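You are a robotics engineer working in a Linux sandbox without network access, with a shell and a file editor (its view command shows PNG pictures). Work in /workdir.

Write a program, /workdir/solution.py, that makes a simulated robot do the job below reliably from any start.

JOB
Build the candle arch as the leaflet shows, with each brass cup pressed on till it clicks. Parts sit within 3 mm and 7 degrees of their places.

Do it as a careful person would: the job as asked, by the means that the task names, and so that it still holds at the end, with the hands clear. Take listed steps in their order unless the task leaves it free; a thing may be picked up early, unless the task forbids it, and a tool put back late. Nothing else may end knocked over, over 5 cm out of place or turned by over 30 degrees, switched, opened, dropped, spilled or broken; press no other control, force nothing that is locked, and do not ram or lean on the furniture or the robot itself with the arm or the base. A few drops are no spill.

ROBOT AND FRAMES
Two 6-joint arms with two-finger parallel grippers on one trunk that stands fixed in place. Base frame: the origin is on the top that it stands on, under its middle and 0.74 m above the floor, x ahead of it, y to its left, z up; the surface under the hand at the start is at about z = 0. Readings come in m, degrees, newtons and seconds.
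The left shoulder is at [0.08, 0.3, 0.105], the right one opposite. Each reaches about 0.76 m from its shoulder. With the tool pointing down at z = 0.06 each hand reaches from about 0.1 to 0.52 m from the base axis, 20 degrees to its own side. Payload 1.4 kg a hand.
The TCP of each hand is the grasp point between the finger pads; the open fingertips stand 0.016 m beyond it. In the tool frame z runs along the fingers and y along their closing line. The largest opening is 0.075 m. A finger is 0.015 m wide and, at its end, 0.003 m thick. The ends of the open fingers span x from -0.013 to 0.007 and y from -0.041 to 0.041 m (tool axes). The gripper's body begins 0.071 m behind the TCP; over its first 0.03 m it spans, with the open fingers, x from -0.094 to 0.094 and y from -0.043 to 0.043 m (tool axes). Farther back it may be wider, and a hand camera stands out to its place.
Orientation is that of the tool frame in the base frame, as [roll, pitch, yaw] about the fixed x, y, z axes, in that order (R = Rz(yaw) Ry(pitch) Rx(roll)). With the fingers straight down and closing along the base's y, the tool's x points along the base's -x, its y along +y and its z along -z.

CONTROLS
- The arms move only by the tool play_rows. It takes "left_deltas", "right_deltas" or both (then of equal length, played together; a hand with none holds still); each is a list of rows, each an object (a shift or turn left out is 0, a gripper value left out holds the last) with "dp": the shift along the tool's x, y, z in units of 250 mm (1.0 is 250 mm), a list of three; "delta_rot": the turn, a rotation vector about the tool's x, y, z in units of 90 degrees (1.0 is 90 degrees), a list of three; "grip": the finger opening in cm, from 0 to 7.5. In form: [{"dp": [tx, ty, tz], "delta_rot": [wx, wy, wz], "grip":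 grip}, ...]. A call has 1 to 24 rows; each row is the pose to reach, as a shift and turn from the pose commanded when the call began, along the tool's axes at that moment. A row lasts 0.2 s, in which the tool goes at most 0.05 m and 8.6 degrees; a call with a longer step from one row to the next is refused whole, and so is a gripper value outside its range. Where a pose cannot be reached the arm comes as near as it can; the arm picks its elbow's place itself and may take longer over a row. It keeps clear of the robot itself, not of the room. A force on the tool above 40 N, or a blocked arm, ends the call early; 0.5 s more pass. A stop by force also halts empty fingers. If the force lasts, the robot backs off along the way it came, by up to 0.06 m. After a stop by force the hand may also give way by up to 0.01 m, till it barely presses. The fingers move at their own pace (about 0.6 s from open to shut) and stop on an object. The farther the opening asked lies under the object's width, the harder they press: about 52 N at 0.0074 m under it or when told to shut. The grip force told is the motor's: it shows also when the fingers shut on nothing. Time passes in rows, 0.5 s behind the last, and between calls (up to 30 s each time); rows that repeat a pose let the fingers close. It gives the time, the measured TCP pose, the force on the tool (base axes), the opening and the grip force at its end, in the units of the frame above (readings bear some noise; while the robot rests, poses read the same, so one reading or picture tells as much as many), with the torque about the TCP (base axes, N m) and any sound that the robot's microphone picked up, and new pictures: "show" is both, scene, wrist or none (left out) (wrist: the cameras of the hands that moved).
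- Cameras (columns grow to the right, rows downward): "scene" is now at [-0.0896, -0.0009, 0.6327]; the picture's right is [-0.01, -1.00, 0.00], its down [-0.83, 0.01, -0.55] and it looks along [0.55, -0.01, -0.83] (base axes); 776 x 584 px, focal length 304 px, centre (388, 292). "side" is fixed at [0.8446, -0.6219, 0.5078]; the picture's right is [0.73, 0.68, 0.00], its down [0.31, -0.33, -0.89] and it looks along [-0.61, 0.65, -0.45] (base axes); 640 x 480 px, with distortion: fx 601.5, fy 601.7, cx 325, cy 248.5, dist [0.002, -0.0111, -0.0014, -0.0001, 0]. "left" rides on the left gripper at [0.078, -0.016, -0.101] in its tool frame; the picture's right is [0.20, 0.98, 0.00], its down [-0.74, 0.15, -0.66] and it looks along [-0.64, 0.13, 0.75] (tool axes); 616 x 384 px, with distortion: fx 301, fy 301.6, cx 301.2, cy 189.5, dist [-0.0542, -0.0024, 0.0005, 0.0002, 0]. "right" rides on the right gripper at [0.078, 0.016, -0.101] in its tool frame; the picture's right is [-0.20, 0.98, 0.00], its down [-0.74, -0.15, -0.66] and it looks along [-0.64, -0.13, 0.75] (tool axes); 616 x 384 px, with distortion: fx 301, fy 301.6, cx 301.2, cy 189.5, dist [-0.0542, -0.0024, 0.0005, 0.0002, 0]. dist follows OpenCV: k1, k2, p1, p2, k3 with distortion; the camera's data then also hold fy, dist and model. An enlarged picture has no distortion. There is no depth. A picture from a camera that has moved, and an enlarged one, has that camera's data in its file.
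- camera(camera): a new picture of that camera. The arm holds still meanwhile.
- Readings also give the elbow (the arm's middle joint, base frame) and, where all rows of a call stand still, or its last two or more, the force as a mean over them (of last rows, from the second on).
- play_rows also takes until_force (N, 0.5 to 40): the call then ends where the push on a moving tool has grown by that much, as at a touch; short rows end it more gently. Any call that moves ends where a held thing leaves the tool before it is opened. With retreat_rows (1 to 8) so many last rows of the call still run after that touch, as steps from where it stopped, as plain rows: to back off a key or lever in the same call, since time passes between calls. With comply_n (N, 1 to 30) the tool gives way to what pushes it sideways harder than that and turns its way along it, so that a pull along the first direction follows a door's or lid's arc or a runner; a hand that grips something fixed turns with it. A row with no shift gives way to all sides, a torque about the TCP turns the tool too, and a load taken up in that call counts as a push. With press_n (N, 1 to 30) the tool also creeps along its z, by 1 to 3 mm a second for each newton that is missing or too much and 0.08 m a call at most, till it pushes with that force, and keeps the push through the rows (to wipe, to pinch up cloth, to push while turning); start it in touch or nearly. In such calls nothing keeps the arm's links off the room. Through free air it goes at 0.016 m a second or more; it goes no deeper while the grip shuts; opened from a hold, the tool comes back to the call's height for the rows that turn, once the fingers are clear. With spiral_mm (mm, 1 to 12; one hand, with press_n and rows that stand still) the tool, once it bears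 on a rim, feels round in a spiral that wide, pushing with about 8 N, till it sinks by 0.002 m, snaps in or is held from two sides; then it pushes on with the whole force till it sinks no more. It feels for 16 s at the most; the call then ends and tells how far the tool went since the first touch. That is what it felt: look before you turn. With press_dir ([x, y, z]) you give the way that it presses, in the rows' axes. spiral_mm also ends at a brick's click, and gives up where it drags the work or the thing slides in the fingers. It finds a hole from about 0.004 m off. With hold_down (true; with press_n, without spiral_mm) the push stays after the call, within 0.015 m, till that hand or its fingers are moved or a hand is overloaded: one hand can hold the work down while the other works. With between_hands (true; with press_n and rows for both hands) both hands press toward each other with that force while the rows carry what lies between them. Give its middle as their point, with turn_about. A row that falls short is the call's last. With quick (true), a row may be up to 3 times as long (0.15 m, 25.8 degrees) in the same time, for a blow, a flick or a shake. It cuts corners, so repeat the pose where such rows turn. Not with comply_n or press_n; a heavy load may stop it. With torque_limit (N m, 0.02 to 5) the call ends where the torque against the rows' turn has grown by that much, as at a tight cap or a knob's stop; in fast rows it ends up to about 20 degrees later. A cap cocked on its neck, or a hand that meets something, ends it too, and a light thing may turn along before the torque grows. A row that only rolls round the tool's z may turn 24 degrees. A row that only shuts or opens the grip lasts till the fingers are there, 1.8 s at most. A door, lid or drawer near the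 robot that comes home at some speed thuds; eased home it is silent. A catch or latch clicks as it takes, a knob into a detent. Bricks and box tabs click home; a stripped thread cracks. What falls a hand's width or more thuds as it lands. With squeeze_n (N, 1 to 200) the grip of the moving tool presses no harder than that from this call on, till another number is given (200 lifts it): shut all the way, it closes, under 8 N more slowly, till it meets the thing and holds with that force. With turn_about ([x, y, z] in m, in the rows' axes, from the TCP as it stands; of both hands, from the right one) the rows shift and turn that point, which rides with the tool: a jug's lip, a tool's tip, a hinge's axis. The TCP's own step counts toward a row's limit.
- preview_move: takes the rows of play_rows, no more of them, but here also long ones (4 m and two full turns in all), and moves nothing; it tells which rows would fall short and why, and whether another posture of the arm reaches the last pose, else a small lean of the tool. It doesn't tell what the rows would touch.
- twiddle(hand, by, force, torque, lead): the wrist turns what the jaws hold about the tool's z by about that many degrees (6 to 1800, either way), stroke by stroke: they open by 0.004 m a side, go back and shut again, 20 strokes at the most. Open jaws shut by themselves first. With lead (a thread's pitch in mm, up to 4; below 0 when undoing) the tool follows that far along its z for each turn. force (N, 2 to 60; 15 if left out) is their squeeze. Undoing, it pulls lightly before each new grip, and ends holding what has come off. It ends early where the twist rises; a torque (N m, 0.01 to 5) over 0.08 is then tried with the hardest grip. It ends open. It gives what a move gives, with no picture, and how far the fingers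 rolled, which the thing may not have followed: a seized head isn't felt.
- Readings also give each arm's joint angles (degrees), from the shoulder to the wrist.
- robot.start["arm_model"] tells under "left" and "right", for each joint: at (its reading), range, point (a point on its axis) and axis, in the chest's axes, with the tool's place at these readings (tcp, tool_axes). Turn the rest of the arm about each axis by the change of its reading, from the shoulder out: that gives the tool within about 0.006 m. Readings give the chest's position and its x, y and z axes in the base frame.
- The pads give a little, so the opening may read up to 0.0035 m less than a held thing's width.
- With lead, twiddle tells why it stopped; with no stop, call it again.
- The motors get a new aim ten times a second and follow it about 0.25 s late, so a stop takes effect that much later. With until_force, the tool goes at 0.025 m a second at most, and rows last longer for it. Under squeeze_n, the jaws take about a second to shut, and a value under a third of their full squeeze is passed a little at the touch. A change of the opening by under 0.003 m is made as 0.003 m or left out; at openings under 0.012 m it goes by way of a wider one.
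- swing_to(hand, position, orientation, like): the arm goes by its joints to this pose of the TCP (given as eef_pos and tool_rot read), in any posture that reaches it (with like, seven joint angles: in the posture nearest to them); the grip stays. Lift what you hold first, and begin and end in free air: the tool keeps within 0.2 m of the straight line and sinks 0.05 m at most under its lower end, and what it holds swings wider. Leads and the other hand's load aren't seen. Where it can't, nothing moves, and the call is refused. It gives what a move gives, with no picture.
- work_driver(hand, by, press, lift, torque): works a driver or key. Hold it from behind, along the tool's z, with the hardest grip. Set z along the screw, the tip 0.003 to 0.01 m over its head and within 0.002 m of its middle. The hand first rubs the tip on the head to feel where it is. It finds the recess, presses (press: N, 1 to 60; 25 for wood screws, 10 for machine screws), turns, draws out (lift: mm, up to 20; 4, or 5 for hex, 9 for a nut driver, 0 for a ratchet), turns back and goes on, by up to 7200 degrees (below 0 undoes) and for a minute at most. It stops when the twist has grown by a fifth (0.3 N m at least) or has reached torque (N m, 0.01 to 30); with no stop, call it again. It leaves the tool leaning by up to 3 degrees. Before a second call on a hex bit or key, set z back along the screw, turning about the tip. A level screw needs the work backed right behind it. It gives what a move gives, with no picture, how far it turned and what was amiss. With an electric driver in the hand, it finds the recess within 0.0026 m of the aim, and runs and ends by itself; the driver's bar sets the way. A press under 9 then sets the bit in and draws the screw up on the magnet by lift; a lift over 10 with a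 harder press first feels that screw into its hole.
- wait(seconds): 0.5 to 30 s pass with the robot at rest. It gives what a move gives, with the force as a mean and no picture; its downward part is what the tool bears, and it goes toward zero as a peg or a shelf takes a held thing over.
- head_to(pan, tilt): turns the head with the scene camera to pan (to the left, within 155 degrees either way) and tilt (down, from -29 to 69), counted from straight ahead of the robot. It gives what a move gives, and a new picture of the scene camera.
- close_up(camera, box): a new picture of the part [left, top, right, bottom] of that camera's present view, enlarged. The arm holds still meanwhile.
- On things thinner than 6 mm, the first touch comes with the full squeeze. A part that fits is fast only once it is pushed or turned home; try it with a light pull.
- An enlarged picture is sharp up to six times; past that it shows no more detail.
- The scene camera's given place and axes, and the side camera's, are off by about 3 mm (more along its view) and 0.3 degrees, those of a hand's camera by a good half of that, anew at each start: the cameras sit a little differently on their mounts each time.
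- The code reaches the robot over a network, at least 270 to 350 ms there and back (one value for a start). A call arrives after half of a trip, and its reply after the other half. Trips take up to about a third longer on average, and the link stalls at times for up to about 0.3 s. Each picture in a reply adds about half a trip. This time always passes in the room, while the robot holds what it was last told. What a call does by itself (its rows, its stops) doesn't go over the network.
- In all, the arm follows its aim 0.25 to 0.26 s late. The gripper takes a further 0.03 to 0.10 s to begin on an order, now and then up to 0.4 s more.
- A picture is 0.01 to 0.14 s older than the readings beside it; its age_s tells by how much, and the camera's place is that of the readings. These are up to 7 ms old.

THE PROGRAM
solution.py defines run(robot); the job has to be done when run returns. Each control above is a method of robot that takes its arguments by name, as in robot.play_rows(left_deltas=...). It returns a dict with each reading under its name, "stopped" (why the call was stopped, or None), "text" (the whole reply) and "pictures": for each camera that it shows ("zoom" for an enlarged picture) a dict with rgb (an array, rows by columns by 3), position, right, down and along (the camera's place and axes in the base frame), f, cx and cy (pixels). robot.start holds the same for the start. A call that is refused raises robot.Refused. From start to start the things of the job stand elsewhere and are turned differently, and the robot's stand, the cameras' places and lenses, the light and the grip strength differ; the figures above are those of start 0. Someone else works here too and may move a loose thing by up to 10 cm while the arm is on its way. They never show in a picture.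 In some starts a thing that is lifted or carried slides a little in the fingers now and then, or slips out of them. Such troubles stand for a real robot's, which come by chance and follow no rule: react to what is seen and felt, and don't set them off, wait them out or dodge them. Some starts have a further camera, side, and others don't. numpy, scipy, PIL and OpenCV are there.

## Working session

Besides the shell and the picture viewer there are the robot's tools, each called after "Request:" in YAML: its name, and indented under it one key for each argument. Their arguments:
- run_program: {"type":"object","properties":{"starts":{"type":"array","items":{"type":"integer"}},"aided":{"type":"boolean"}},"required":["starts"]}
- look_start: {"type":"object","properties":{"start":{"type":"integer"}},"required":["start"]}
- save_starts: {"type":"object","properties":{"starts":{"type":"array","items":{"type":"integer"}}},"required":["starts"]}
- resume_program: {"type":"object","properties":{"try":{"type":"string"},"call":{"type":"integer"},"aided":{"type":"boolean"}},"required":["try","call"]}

Start 0 reads:
time: 0.0
left_eef_pos: [0.399, 0.2972, 0.1361]
left_tool_rot: [-179.7, 0.3, -179.7]
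left_wrist_force: [-0.2, 0.7, 0.5]
left_wrist_torque: [-0.02, -0.02, -0.03]
left_finger_gap: 0.0751
left_grip_force: 0.1
left_joint angles: [0.2, 25.1, 0.0, 71.3, 83.4, 89.7, 0.5]
left_elbow: [0.1922, 0.2991, 0.3439]
right_eef_pos: [0.397, -0.2974, 0.1315]
right_tool_rot: [179.7, -0.2, 179.6]
right_wrist_force: [0.4, 0.5, 0.2]
right_wrist_torque: [0.0, -0.02, 0.01]
right_finger_gap: 0.0751
right_grip_force: 0.2
right_joint angles: [0.2, 24.9, 0.0, 72.7, 82.7, 89.7, 0.5]
right_elbow: [0.191, -0.2999, 0.3439]
chest position: [0.0, 0.0, 0.1049]
chest axes: [[1.0, 0.0, 0.0], [0.0, 1.0, 0.0], [0.0, 0.0, 1.0]]
head pan, tilt: [-0.8, 56.6]
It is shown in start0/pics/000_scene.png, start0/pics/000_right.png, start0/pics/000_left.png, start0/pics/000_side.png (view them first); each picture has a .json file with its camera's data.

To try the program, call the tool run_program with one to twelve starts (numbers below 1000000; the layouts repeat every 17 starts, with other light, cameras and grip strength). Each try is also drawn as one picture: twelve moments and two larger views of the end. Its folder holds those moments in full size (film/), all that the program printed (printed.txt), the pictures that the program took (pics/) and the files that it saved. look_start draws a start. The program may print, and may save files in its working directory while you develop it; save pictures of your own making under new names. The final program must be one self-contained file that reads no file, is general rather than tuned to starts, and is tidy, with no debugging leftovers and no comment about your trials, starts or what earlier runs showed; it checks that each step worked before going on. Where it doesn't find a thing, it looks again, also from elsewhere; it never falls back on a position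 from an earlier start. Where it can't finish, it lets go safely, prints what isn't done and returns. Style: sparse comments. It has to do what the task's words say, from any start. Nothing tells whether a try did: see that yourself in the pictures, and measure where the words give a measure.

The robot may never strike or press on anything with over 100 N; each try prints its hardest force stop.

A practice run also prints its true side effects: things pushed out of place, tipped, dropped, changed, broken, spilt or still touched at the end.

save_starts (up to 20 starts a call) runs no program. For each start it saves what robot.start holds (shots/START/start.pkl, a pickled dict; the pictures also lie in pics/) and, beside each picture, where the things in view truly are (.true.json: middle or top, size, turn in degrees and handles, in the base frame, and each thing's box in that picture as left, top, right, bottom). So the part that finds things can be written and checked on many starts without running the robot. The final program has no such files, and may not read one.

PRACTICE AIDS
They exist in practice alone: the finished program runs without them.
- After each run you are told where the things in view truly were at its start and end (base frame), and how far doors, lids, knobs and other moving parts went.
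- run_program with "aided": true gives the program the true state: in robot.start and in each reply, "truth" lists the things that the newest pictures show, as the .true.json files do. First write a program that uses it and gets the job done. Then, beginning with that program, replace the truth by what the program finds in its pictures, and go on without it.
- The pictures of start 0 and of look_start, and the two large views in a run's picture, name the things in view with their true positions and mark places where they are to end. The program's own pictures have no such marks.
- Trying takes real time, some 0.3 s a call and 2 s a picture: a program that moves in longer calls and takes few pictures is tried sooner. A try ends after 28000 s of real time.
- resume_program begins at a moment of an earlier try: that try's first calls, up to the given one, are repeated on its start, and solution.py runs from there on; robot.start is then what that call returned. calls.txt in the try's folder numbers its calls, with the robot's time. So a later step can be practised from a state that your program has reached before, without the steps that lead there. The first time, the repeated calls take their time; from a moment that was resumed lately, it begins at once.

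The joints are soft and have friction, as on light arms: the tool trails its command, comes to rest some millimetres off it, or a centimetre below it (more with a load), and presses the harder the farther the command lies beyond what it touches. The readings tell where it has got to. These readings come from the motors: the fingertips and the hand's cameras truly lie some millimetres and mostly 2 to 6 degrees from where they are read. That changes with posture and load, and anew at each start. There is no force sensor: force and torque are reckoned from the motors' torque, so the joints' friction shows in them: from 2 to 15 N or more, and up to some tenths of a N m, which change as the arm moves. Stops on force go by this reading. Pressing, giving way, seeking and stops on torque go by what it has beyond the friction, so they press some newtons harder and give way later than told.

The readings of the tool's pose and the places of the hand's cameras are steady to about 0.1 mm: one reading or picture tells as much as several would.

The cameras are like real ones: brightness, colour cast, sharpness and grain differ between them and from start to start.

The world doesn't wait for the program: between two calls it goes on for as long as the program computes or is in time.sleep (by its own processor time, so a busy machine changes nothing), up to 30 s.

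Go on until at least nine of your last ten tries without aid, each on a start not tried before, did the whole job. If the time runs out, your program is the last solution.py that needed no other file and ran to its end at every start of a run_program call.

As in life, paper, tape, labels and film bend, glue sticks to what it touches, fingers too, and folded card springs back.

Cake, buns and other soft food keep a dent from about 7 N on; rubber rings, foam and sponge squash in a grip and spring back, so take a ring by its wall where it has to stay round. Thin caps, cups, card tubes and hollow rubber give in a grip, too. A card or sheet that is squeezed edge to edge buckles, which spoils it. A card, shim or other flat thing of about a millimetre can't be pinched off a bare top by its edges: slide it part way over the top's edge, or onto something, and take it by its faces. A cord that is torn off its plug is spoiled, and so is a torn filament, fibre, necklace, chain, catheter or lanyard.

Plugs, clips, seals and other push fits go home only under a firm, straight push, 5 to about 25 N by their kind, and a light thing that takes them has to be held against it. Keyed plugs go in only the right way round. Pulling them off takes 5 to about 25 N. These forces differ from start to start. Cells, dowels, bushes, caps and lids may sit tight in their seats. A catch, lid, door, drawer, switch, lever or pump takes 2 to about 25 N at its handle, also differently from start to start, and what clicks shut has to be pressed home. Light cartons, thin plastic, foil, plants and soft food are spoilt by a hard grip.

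```bash
cd /workdir; ls -laR . | head -50; cat start0/pics/*.json; nproc; free -g; python3 -c "import cv2, scipy, numpy; print(cv2.__version__, scipy.__version__, numpy.__version__)"; pip list 2>/dev/null
```

```text
.:
total 16
drwxr-xr-x  4 agent agent 4096 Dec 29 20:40 .
drwxr-xr-x 22 root  root  4096 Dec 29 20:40 ..
drwxr-xr-x  2 agent agent 4096 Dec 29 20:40 pics
drwxr-xr-x  3 agent agent 4096 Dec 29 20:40 start0

./pics:
total 8
drwxr-xr-x 2 agent agent 4096 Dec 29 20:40 .
drwxr-xr-x 4 agent agent 4096 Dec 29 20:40 ..

./start0:
total 12
drwxr-xr-x 3 agent agent 4096 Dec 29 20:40 .
drwxr-xr-x 4 agent agent 4096 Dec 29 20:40 ..
drwxr-xr-x 2 agent agent 4096 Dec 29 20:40 pics

./start0/pics:
total 1820
drwxr-xr-x 2 agent agent   4096 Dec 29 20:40 .
drwxr-xr-x 3 agent agent   4096 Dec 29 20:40 ..
-rw-r--r-- 1 agent agent    278 Jan  1  1970 000_left.json
-rw-r--r-- 1 agent agent 330420 Jan  1  1970 000_left.png
-rw-r--r-- 1 agent agent    278 Jan  1  1970 000_right.json
-rw-r--r-- 1 agent agent 300543 Jan  1  1970 000_right.png
-rw-r--r-- 1 agent agent    200 Jan  1  1970 000_scene.json
-rw-r--r-- 1 agent agent 677360 Jan  1  1970 000_scene.png
-rw-r--r-- 1 agent agent    277 Jan  1  1970 000_side.json
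-rw-r--r-- 1 agent agent 523851 Jan  1  1970 000_side.png
{"position": [0.3205, 0.2818, 0.2363], "right": [-0.2066, 0.9784, -0.0072], "down": [0.7354, 0.1601, 0.6584], "along": [0.6453, 0.1307, -0.7526], "f": 301.0, "cx": 301.2, "cy": 189.5, "fy": 301.6, "dist": [-0.0542, -0.0024, 0.0005, 0.0002, 0], "model": "radial", "age_s": 0.042}{"position": [0.3193, -0.2805, 0.2325], "right": [0.2101, 0.9777, 0.0043], "down": [0.7399, -0.1619, 0.6529], "along": [0.6391, -0.134, -0.7574], "f": 301.0, "cx": 301.2, "cy": 189.5, "fy": 301.6, "dist": [-0.0542, -0.0024, 0.0005, 0.0002, 0], "model": "radial", "age_s": 0.038}{"position": [-0.0896, -0.0009, 0.6327], "right": [-0.0132, -0.9999, 0.0], "down": [-0.8348, 0.011, -0.5505], "along": [0.5505, -0.0073, -0.8348], "f": 304.0, "cx": 388.0, "cy": 292.0, "age_s": 0.041}{"position": [0.8446, -0.6219, 0.5078], "right": [0.7294, 0.6841, 0.0], "down": [0.3059, -0.3262, -0.8944], "along": [-0.6119, 0.6524, -0.4472], "f": 601.5, "cx": 325.0, "cy": 248.5, "fy": 601.7, "dist": [0.002, -0.0111, -0.0014, -0.0001, 0], "model": "radial", "age_s": 0.051}2
               total        used        free      shared  buff/cache   available
Mem:               3           0           3           0           0           3
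Swap:              0           0           0
4.12.0 1.16.1 2.3.5
```

View /workdir/start0/pics/000_scene.png

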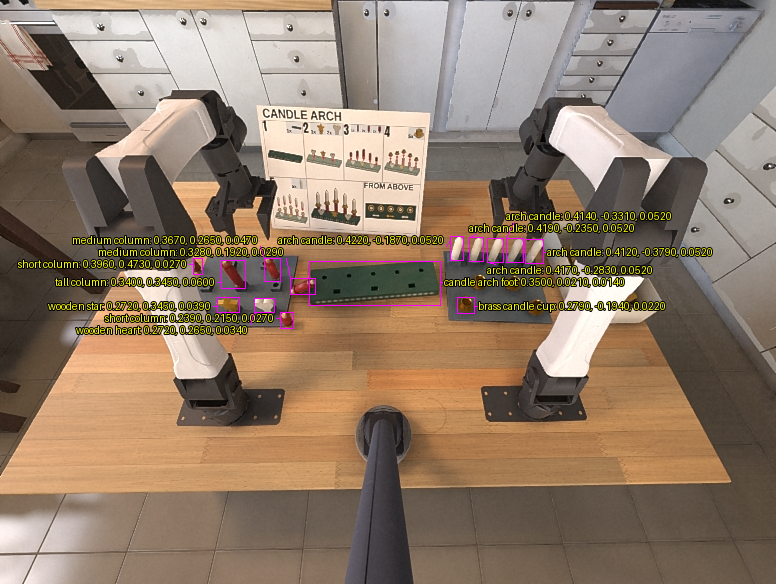

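View /workdir/start0/pics/000_right.png

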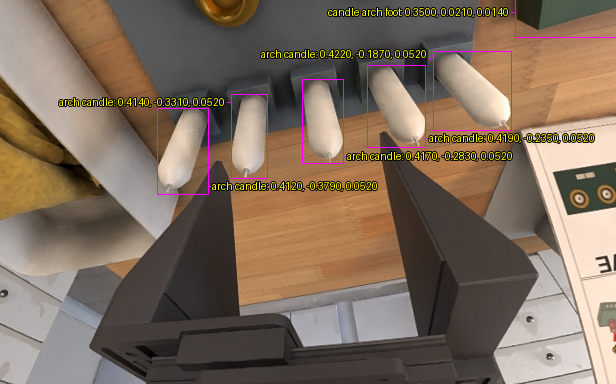

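View /workdir/start0/pics/000_left.png

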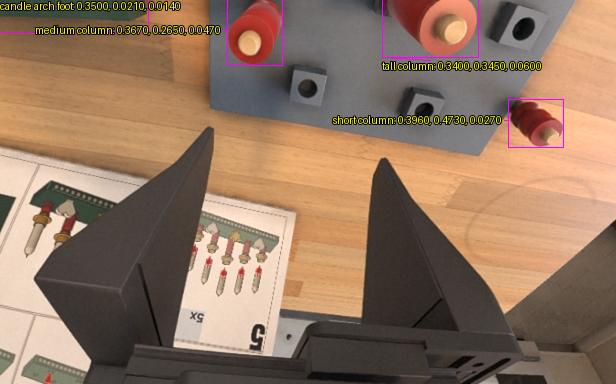

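View /workdir/start0/pics/000_side.png

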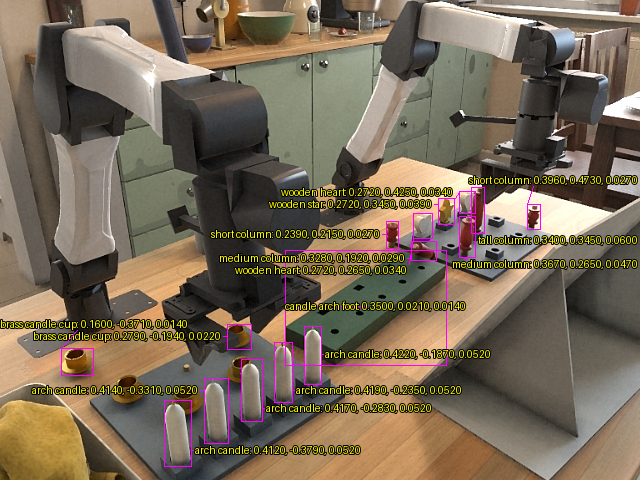

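Request:
save_starts:
  starts: [0,1,2,3,4,5,6,7,8,9,10,11,12,13,14,15,16]

```text
shots/0: start.pkl, pics/000_scene.true.json, pics/000_right.true.json, pics/000_left.true.json, pics/000_side.true.json
shots/1: start.pkl, pics/000_scene.true.json, pics/000_right.true.json, pics/000_left.true.json, pics/000_side.true.json
shots/2: start.pkl, pics/000_scene.true.json, pics/000_right.true.json, pics/000_left.true.json, pics/000_side.true.json
shots/3: start.pkl, pics/000_scene.true.json, pics/000_right.true.json, pics/000_left.true.json, pics/000_side.true.json
shots/4: start.pkl, pics/000_scene.true.json, pics/000_right.true.json, pics/000_left.true.json, pics/000_side.true.json
shots/5: start.pkl, pics/000_scene.true.json, pics/000_right.true.json, pics/000_left.true.json, pics/000_side.true.json
shots/6: start.pkl, pics/000_scene.true.json, pics/000_right.true.json, pics/000_left.true.json, pics/000_side.true.json
shots/7: start.pkl, pics/000_scene.true.json, pics/000_right.true.json, pics/000_left.true.json, pics/000_side.true.json
shots/8: start.pkl, pics/000_scene.true.json, pics/000_right.true.json, pics/000_left.true.json, pics/000_side.true.json
shots/9: start.pkl, pics/000_scene.true.json, pics/000_right.true.json, pics/000_left.true.json, pics/000_side.true.json
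shots/10: start.pkl, pics/000_scene.true.json, pics/000_right.true.json, pics/000_left.true.json, pics/000_side.true.json
shots/11: start.pkl, pics/000_scene.true.json, pics/000_right.true.json, pics/000_left.true.json, pics/000_side.true.json
shots/12: start.pkl, pics/000_scene.true.json, pics/000_right.true.json, pics/000_left.true.json, pics/000_side.true.json
shots/13: start.pkl, pics/000_scene.true.json, pics/000_right.true.json, pics/000_left.true.json, pics/000_side.true.json
shots/14: start.pkl, pics/000_scene.true.json, pics/000_right.true.json, pics/000_left.true.json, pics/000_side.true.json
shots/15: start.pkl, pics/000_scene.true.json, pics/000_right.true.json, pics/000_left.true.json, pics/000_side.true.json
shots/16: start.pkl, pics/000_scene.true.json, pics/000_right.true.json, pics/000_left.true.json, pics/000_side.true.json
```

```bash
cd /workdir; cat > solution.py <<'EOF'
import pickle
def run(robot):
    s = robot.start
    for k,v in s.items():
        if k!='pictures': print(k, v)
    print(dir(robot))
    r = robot.close_up(camera='scene', box=[250,100,440,240])
    print(r['text'])
    r = robot.close_up(camera='scene', box=[255,115,345,185])
    r = robot.close_up(camera='scene', box=[340,115,430,185])
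    r = robot.close_up(camera='scene', box=[265,170,355,240])
    r = robot.close_up(camera='scene', box=[340,170,430,240])
    r = robot.close_up(camera='scene', box=[300,230,450,330])
    r = robot.close_up(camera='scene', box=[180,240,320,340])
    r = robot.close_up(camera='scene', box=[435,225,575,335])
    print({k:v for k,v in r['pictures']['zoom'].items() if k!='rgb'}, r['pictures']['zoom']['rgb'].shape)
EOF
```

```text
(no output)
```

Request:
run_program:
  starts: [0]
  aided: true

```text
start 0: the program ran to its end; ended at 4 s after 8 calls; force stops 0; side effects: none; picture: runs/002_start0/film.png
truly, at the start (base frame, m): candle arch foot middle [0.35, 0.021, 0.014], turned -85.0 degrees; short column middle [0.396, 0.473, 0.027], turned 143.0 degrees; medium column middle [0.328, 0.192, 0.029], turned 3.0 degrees; tall column middle [0.34, 0.345, 0.06], turned -90.0 degrees; medium column middle [0.367, 0.265, 0.047], turned 146.0 degrees; short column middle [0.239, 0.215, 0.027], turned 50.0 degrees; wooden heart middle [0.272, 0.425, 0.034], turned -90.0 degrees; wooden star middle [0.272, 0.345, 0.039], turned -90.0 degrees; wooden heart middle [0.272, 0.265, 0.034], turned -90.0 degrees; arch candle middle [0.422, -0.187, 0.052], turned -93.0 degrees; arch candle middle [0.419, -0.235, 0.052], turned -93.0 degrees; arch candle middle [0.417, -0.283, 0.052], turned -93.0 degrees; arch candle middle [0.414, -0.331, 0.052], turned -93.0 degrees; arch candle middle [0.412, -0.379, 0.052], turned -93.0 degrees; brass candle cup middle [0.279, -0.194, 0.022], turned -93.0 degrees; brass candle cup middle [0.16, -0.371, 0.014], turned -97.0 degrees
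truly, at the end (base frame, m): candle arch foot middle [0.35, 0.021, 0.014], turned -85.0 degrees; short column middle [0.396, 0.473, 0.027], turned 143.0 degrees; medium column middle [0.328, 0.192, 0.029], turned 3.0 degrees; tall column middle [0.34, 0.345, 0.06], turned -90.0 degrees; medium column middle [0.367, 0.265, 0.047], turned 146.0 degrees; short column middle [0.239, 0.215, 0.027], turned 50.0 degrees; wooden heart middle [0.272, 0.425, 0.034], turned -90.0 degrees; wooden star middle [0.272, 0.345, 0.039], turned -90.0 degrees; wooden heart middle [0.272, 0.265, 0.034], turned -90.0 degrees; arch candle middle [0.422, -0.187, 0.052], turned -93.0 degrees; arch candle middle [0.419, -0.235, 0.052], turned -93.0 degrees; arch candle middle [0.417, -0.283, 0.052], turned -93.0 degrees; arch candle middle [0.414, -0.331, 0.052], turned -93.0 degrees; arch candle middle [0.412, -0.379, 0.052], turned -93.0 degrees; brass candle cup middle [0.279, -0.194, 0.022], turned -93.0 degrees; brass candle cup middle [0.16, -0.371, 0.014], turned -97.0 degrees
'tilt': 0, 'foot_top_z': [0.008, 0.096]}, {'name': 'brass candle cup', 'centre': [0.279, -0.194, 0.022], 'size': [0.04, 0.039, 0.027], 'yaw': -93.0, 'tilt': 0, 'foot_top_z': [0.008, 0.035]}, {'name': 'brass candle cup', 'centre': [0.16, -0.371, 0.014], 'size': [0.04, 0.039, 0.027], 'yaw': -97.0, 'tilt': 0, 'foot_top_z': [0.0, 0.027]}]
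arm_model {'left': {'at': [0.24, 25.07, 0.0, 71.32, 83.35, 89.67, 0.52], 'range': [[-148.0, 173.0], [-88.0, 118.0], [0.0, 0.0], [2.0, 175.0], [-88.0, 88.0], [2.0, 178.0], [-118.0, 118.0]], 'point': [[0.06, 0.3, -0.0409], [0.08, 0.2999, 0.0], [0.08, 0.2999, 0.0], [0.1918, 0.2994, 0.2392], [0.442, 0.2984, 0.2715], [0.4818, 0.2982, 0.1977], [0.4425, 0.2982, 0.1622]], 'axis': [[0.0, 0.0, -1.0], [0.0042, 1.0, 0.0], [0.0, 0.0, 0.0], [0.0042, 1.0, 0.0], [0.0042, 1.0, 0.0], [1.0, -0.0042, 0.0045], [-0.0045, 0.0058, 1.0]], 'slides': [False, False, False, False, False, False, False], 'tcp': [0.3991, 0.2972, 0.031], 'tool_axes': [[-1.0, -0.0049, -0.0045], [-0.0049, 1.0, -0.0058], [0.0045, -0.0058, -1.0]]}, 'right': {'at': [0.2, 24.91, 0.0, 72.65, 82.66, 89.66, 0.55], 'range': [[-148.0, 173.0], [-88.0, 118.0], [0.0, 0.0], [2.0, 175.0], [-88.0, 88.0], [2.0, 178.0], [-118.0, 118.0]], 'point': [[0.06, -0.3, -0.0409], [0.08, -0.2999, 0.0], [0.08, -0.2999, 0.0], [0.1912, -0.2995, 0.2395], [0.442, -0.2987, 0.2667], [0.4812, -0.2986, 0.1926], [0.4415, -0.2985, 0.1574]], 'axis': [[0.0, 0.0, 1.0], [-0.0034, 1.0, 0.0], [0.0, 0.0, 0.0], [-0.0034, 1.0, 0.0], [-0.0034, 1.0, 0.0], [-1.0, -0.0034, 0.0039], [-0.0039, 0.0059, -1.0]], 'slides': [False, False, False, False, False, False, False], 'tcp': [0.397, -0.2974, 0.0266], 'tool_axes': [[-1.0, 0.0061, 0.0039], [0.0062, 1.0, 0.0059], [-0.0039, 0.0059, -1.0]]}}
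['Refused', '__class__', '__delattr__', '__dict__', '__dir__', '__doc__', '__eq__', '__firstlineno__', '__format__', '__ge__', '__getattr__', '__getattribute__', '__getstate__', '__gt__', '__hash__', '__init__', '__init_subclass__', '__le__', '__lt__', '__module__', '__ne__', '__new__', '__reduce__', '__reduce_ex__', '__repr__', '__setattr__', '__sizeof__', '__static_attributes__', '__str__', '__subclasshook__', '__weakref__', '_answer', '_n', 'start']
4.08 times; it has an f, cx and cy of its own
{'position': array([-0.0896, -0.0009,  0.6327]), 'right': array([-0.0132, -0.9999,  0.    ]), 'down': array([-0.8348,  0.011 , -0.5505]), 'along': array([ 0.5505, -0.0073, -0.8348]), 'f': 1614.2, 'cx': -233.2, 'cy': 355.7, 'age_s': 0.043} (584, 776, 3)
```

```bash
cd /workdir; ls -R runs | head -50; cat runs/002_start0/printed.txt | head -c 7000; echo; cat shots/0/pics/000_scene.true.json | head -c 3000
```

```text
runs:
002_start0

runs/002_start0:
calls.txt
film
film.png
pics
printed.txt
solution.py

runs/002_start0/film:
00_0s.png
01_0s.png
02_0s.png
03_0s.png
04_0s.png
05_0s.png
06_4s.png
07_4s.png
08_4s.png
09_4s.png
10_4s.png
11_4s.png

runs/002_start0/pics:
000_left.json
000_left.png
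000_right.json
000_right.png
000_scene.json
000_scene.png
000_side.json
000_side.png
001_zoom.json
001_zoom.png
002_zoom.json
002_zoom.png
003_zoom.json
003_zoom.png
004_zoom.json
004_zoom.png
005_zoom.json
005_zoom.png
006_zoom.json
006_zoom.png
007_zoom.json
007_zoom.png
008_zoom.json
008_zoom.png
stopped None
text time: 0.0
left_eef_pos: [0.399, 0.2972, 0.1361]
left_tool_rot: [-179.7, 0.3, -179.7]
left_wrist_force: [-0.2, 0.7, 0.5]
left_wrist_torque: [-0.02, -0.02, -0.03]
left_finger_gap: 0.0751
left_grip_force: 0.1
left_joint angles: [0.2, 25.1, 0.0, 71.3, 83.4, 89.7, 0.5]
left_elbow: [0.1922, 0.2991, 0.3439]
right_eef_pos: [0.397, -0.2974, 0.1315]
right_tool_rot: [179.7, -0.2, 179.6]
right_wrist_force: [0.4, 0.5, 0.2]
right_wrist_torque: [0.0, -0.02, 0.01]
right_finger_gap: 0.0751
right_grip_force: 0.2
right_joint angles: [0.2, 24.9, 0.0, 72.7, 82.7, 89.7, 0.5]
right_elbow: [0.191, -0.2999, 0.3439]
chest position: [0.0, 0.0, 0.1049]
chest axes: [[1.0, 0.0, 0.0], [0.0, 1.0, 0.0], [0.0, 0.0, 1.0]]
head pan, tilt: [-0.8, 56.6]
time 0.0
left_eef_pos [0.399, 0.2972, 0.1361]
left_tool_rot [-179.7, 0.3, -179.7]
left_wrist_force [-0.2, 0.7, 0.5]
left_wrist_torque [-0.02, -0.02, -0.03]
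left_finger_gap 0.0751
left_grip_force 0.1
left_joint angles [0.2, 25.1, 0.0, 71.3, 83.4, 89.7, 0.5]
left_elbow [0.1922, 0.2991, 0.3439]
right_eef_pos [0.397, -0.2974, 0.1315]
right_tool_rot [179.7, -0.2, 179.6]
right_wrist_force [0.4, 0.5, 0.2]
right_wrist_torque [0.0, -0.02, 0.01]
right_finger_gap 0.0751
right_grip_force 0.2
right_joint angles [0.2, 24.9, 0.0, 72.7, 82.7, 89.7, 0.5]
right_elbow [0.191, -0.2999, 0.3439]
chest position [0.0, 0.0, 0.1049]
chest axes [[1.0, 0.0, 0.0], [0.0, 1.0, 0.0], [0.0, 0.0, 1.0]]
head pan, tilt [-0.8, 56.6]
truth [{'name': 'candle arch foot', 'centre': [0.35, 0.021, 0.014], 'size': [0.31, 0.09, 0.028], 'yaw': -85.0, 'tilt': 0, 'foot_top_z': [0.0, 0.028]}, {'name': 'short column', 'centre': [0.396, 0.473, 0.027], 'size': [0.022, 0.021, 0.054], 'yaw': 143.0, 'tilt': 0, 'foot_top_z': [0.0, 0.054]}, {'name': 'medium column', 'centre': [0.328, 0.192, 0.029], 'size': [0.022, 0.021, 0.078], 'yaw': 3.0, 'tilt': 54, 'foot_top_z': [-0.003, 0.062]}, {'name': 'tall column', 'centre': [0.34, 0.345, 0.06], 'size': [0.022, 0.021, 0.104], 'yaw': -90.0, 'tilt': 0, 'foot_top_z': [0.008, 0.112]}, {'name': 'medium column', 'centre': [0.367, 0.265, 0.047], 'size': [0.022, 0.021, 0.078], 'yaw': 146.0, 'tilt': 0, 'foot_top_z': [0.008, 0.087]}, {'name': 'short column', 'centre': [0.239, 0.215, 0.027], 'size': [0.022, 0.021, 0.054], 'yaw': 50.0, 'tilt': 0, 'foot_top_z': [0.0, 0.054]}, {'name': 'wooden heart', 'centre': [0.272, 0.425, 0.034], 'size': [0.042, 0.012, 0.052], 'yaw': -90.0, 'tilt': 0, 'foot_top_z': [0.008, 0.06]}, {'name': 'wooden star', 'centre': [0.272, 0.345, 0.039], 'size': [0.046, 0.012, 0.062], 'yaw': -90.0, 'tilt': 0, 'foot_top_z': [0.008, 0.07]}, {'name': 'wooden heart', 'centre': [0.272, 0.265, 0.034], 'size': [0.042, 0.012, 0.052], 'yaw':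 -90.0, 'tilt': 0, 'foot_top_z': [0.008, 0.06]}, {'name': 'arch candle', 'centre': [0.422, -0.187, 0.052], 'size': [0.02, 0.02, 0.088], 'yaw': -93.0, 'tilt': 0, 'foot_top_z': [0.008, 0.096]}, {'name': 'arch candle', 'centre': [0.419, -0.235, 0.052], 'size': [0.02, 0.02, 0.088], 'yaw': -93.0, 'tilt': 0, 'foot_top_z': [0.008, 0.096]}, {'name': 'arch candle', 'centre': [0.417, -0.283, 0.052], 'size': [0.02, 0.02, 0.088], 'yaw': -93.0, 'tilt': 0, 'foot_top_z': [0.008, 0.096]}, {'name': 'arch candle', 'centre': [0.414, -0.331, 0.052], 'size': [0.02, 0.02, 0.088], 'yaw': -93.0, 'tilt': 0, 'foot_top_z': [0.008, 0.096]}, {'name': 'arch candle', 'centre': [0.412, -0.379, 0.052], 'size': [0.02, 0.02, 0.088], 'yaw': -93.0, 'tilt': 0, 'foot_top_z': [0.008, 0.096]}, {'name': 'brass candle cup', 'centre': [0.279, -0.194, 0.022], 'size': [0.04, 0.039, 0.027], 'yaw': -93.0, 'tilt': 0, 'foot_top_z': [0.008, 0.035]}, {'name': 'brass candle cup', 'centre': [0.16, -0.371, 0.014], 'size': [0.04, 0.039, 0.027], 'yaw': -97.0, 'tilt': 0, 'foot_top_z': [0.0, 0.027]}]
arm_model {'left': {'at': [0.24, 25.07, 0.0, 71.32, 83.35, 89.67, 0.52], 'range': [[-148.0, 173.0], [-88.0, 118.0], [0.0, 0.0], [2.0, 175.0], [-88.0, 88.0], [2.0, 178.0], [-118.0, 118.0]], 'point': [[0.06, 0.3, -0.0409], [0.08, 0.2999, 0.0], [0.08, 0.2999, 0.0], [0.1918, 0.2994, 0.2392], [0.442, 0.2984, 0.2715], [0.4818, 0.2982, 0.1977], [0.4425, 0.2982, 0.1622]], 'axis': [[0.0, 0.0, -1.0], [0.0042, 1.0, 0.0], [0.0, 0.0, 0.0], [0.0042, 1.0, 0.0], [0.0042, 1.0, 0.0], [1.0, -0.0042, 0.0045], [-0.0045, 0.0058, 1.0]], 'slides': [False, False, False, False, False, False, False], 'tcp': [0.3991, 0.2972, 0.031], 'tool_axes': [[-1.0, -0.0049, -0.0045], [-0.0049, 1.0, -0.0058], [0.0045, -0.0058, -1.0]]}, 'right': {'at': [0.2, 24.91, 0.0, 72.65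, 82.66, 89.66, 0.55], 'range': [[-148.0, 173.0], [-88.0, 118.0], [0.0, 0.0], [2.0, 175.0], [-88.0, 88.0], [2.0, 178.0], [-118.0, 118.0]], 'point': [[0.06, -0.3, -0.0409], [0.08, -0.2999, 0.0], [0.08, -0.2999, 0.0], [0.1912, -0.2995, 0.2395], [0.442, -0.2987, 0.2667], [0.4812, -0.2986, 0.1926], [0.4415, -0.2985, 0.1574]], 'axis': [[0.0, 0.0, 1.0], [-0.0034, 1.0, 0.0], [0.0, 0.0, 0.0], [-0.0034, 1.0, 0.0], [-0.0034, 1.0, 0.0], [-1.0, -0.0034, 0.0039], [-0.0039, 0.0059, -1.0]], 'slides': [False, False, False, False, False, False, False], 'tcp': [0.397, -0.2974, 0.0266], 'tool_axes': [[-1.0, 0.0061, 0.0039], [0.0062, 1.0, 0.0059], [-0.0039, 0.0059, -1.0]]}}
['Refused', '__class__', '__delattr__', '__dict__', '__dir__', '__doc__', '__eq__', '__firstlineno__', '__format__', '__ge__', '__getattr__', '__getattribute__', '__getstate__', '__gt__', '__hash__', '__init__', '__init_subclass__', '__le__', '__lt__', '__module__', '__ne__', '__new__', '__reduce__', '__reduce_ex__', '__repr__', '__setattr__', '__sizeof__', '__static_attributes__', '__str__', '__subclasshook__', '__weakref__', '_answer', '_n', 'start']
4.08 times; it has an f, cx and cy of its own
{'position': array([-0.0896, -0.0009,  0.6327]), 'right': array([-0.0132, -0.9999,  0.    ]), 'down': array([-0.8348,  0.011 , -0.5505]), 'along': array([ 0.5505, -0.0073, -0.8348]), 'f': 1614.2, 'cx': -233.2, 'cy': 355.7, 'age_s': 0.043} (584, 776, 3)

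{"time_s": 0.0, "things": [{"name": "candle arch foot", "centre": [0.35, 0.021, 0.014], "size": [0.31, 0.09, 0.028], "yaw": -85.0, "tilt": 0, "foot_top_z": [0.0, 0.028], "box": [309, 261, 440, 305]}, {"name": "short column", "centre": [0.396, 0.473, 0.027], "size": [0.022, 0.021, 0.054], "yaw": 143.0, "tilt": 0, "foot_top_z": [0.0, 0.054], "box": [193, 258, 202, 274]}, {"name": "medium column", "centre": [0.328, 0.192, 0.029], "size": [0.022, 0.021, 0.078], "yaw": 3.0, "tilt": 54, "foot_top_z": [-0.003, 0.062], "box": [290, 278, 315, 294]}, {"name": "tall column", "centre": [0.34, 0.345, 0.06], "size": [0.022, 0.021, 0.104], "yaw": -90.0, "tilt": 0, "foot_top_z": [0.008, 0.112], "box": [221, 260, 245, 288]}, {"name": "medium column", "centre": [0.367, 0.265, 0.047], "size": [0.022, 0.021, 0.078], "yaw": 146.0, "tilt": 0, "foot_top_z": [0.008, 0.087], "box": [264, 258, 280, 281]}, {"name": "short column", "centre": [0.239, 0.215, 0.027], "size": [0.022, 0.021, 0.054], "yaw": 50.0, "tilt": 0, "foot_top_z": [0.0, 0.054], "box": [280, 312, 293, 328]}, {"name": "wooden heart", "centre": [0.272, 0.425, 0.034], "size": [0.042, 0.012, 0.052], "yaw": -90.0, "tilt": 0, "foot_top_z": [0.008, 0.06]}, {"name": "wooden star", "centre": [0.272, 0.345, 0.039], "size": [0.046, 0.012, 0.062], "yaw": -90.0, "tilt": 0, "foot_top_z": [0.008, 0.07], "box": [217, 297, 239, 312]}, {"name": "wooden heart", "centre": [0.272, 0.265, 0.034], "size": [0.042, 0.012, 0.052], "yaw": -90.0, "tilt": 0, "foot_top_z": [0.008, 0.06], "box": [254, 298, 274, 312]}, {"name": "arch candle", "centre": [0.422, -0.187, 0.052], "size": [0.02, 0.02, 0.088], "yaw": -93.0, "tilt": 0, "foot_top_z": [0.008, 0.096], "box": [450, 236, 463, 260]}, {"name": "arch candle", "centre": [0.419, -0.235, 0.052], "size": [0.02, 0.02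, 0.088], "yaw": -93.0, "tilt": 0, "foot_top_z": [0.008, 0.096], "box": [469, 237, 483, 261]}, {"name": "arch candle", "centre": [0.417, -0.283, 0.052], "size": [0.02, 0.02, 0.088], "yaw": -93.0, "tilt": 0, "foot_top_z": [0.008, 0.096], "box": [487, 238, 503, 262]}, {"name": "arch candle", "centre": [0.414, -0.331, 0.052], "size": [0.02, 0.02, 0.088], "yaw": -93.0, "tilt": 0, "foot_top_z": [0.008, 0.096], "box": [506, 238, 523, 262]}, {"name": "arch candle", "centre": [0.412, -0.379, 0.052], "size": [0.02, 0.02, 0.088], "yaw": -93.0, "tilt": 0, "foot_top_z": [0.008, 0.096], "box": [525, 239, 543, 263]}, {"name": "brass candle cup", "centre": [0.279, -0.194, 0.022], "size": [0.04, 0.039, 0.027], "yaw": -93.0, "tilt": 0, "foot_top_z": [0.008, 0.035], "box": [457, 297, 474, 313]}, {"name": "brass candle cup", "centre": [0.16, -0.371, 0.014], "size": [0.04, 0.039, 0.027], "yaw": -97.0, "tilt": 0, "foot_top_z": [0.0, 0.027]}]}
```

View /workdir/runs/002_start0/pics/001_zoom.png

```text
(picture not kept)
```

View /workdir/runs/002_start0/pics/002_zoom.png

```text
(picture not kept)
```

View /workdir/runs/002_start0/pics/003_zoom.png

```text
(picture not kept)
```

View /workdir/runs/002_start0/pics/005_zoom.png

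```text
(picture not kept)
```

View /workdir/runs/002_start0/pics/006_zoom.png

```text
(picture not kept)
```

View /workdir/runs/002_start0/pics/007_zoom.png

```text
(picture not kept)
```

View /workdir/runs/002_start0/pics/008_zoom.png

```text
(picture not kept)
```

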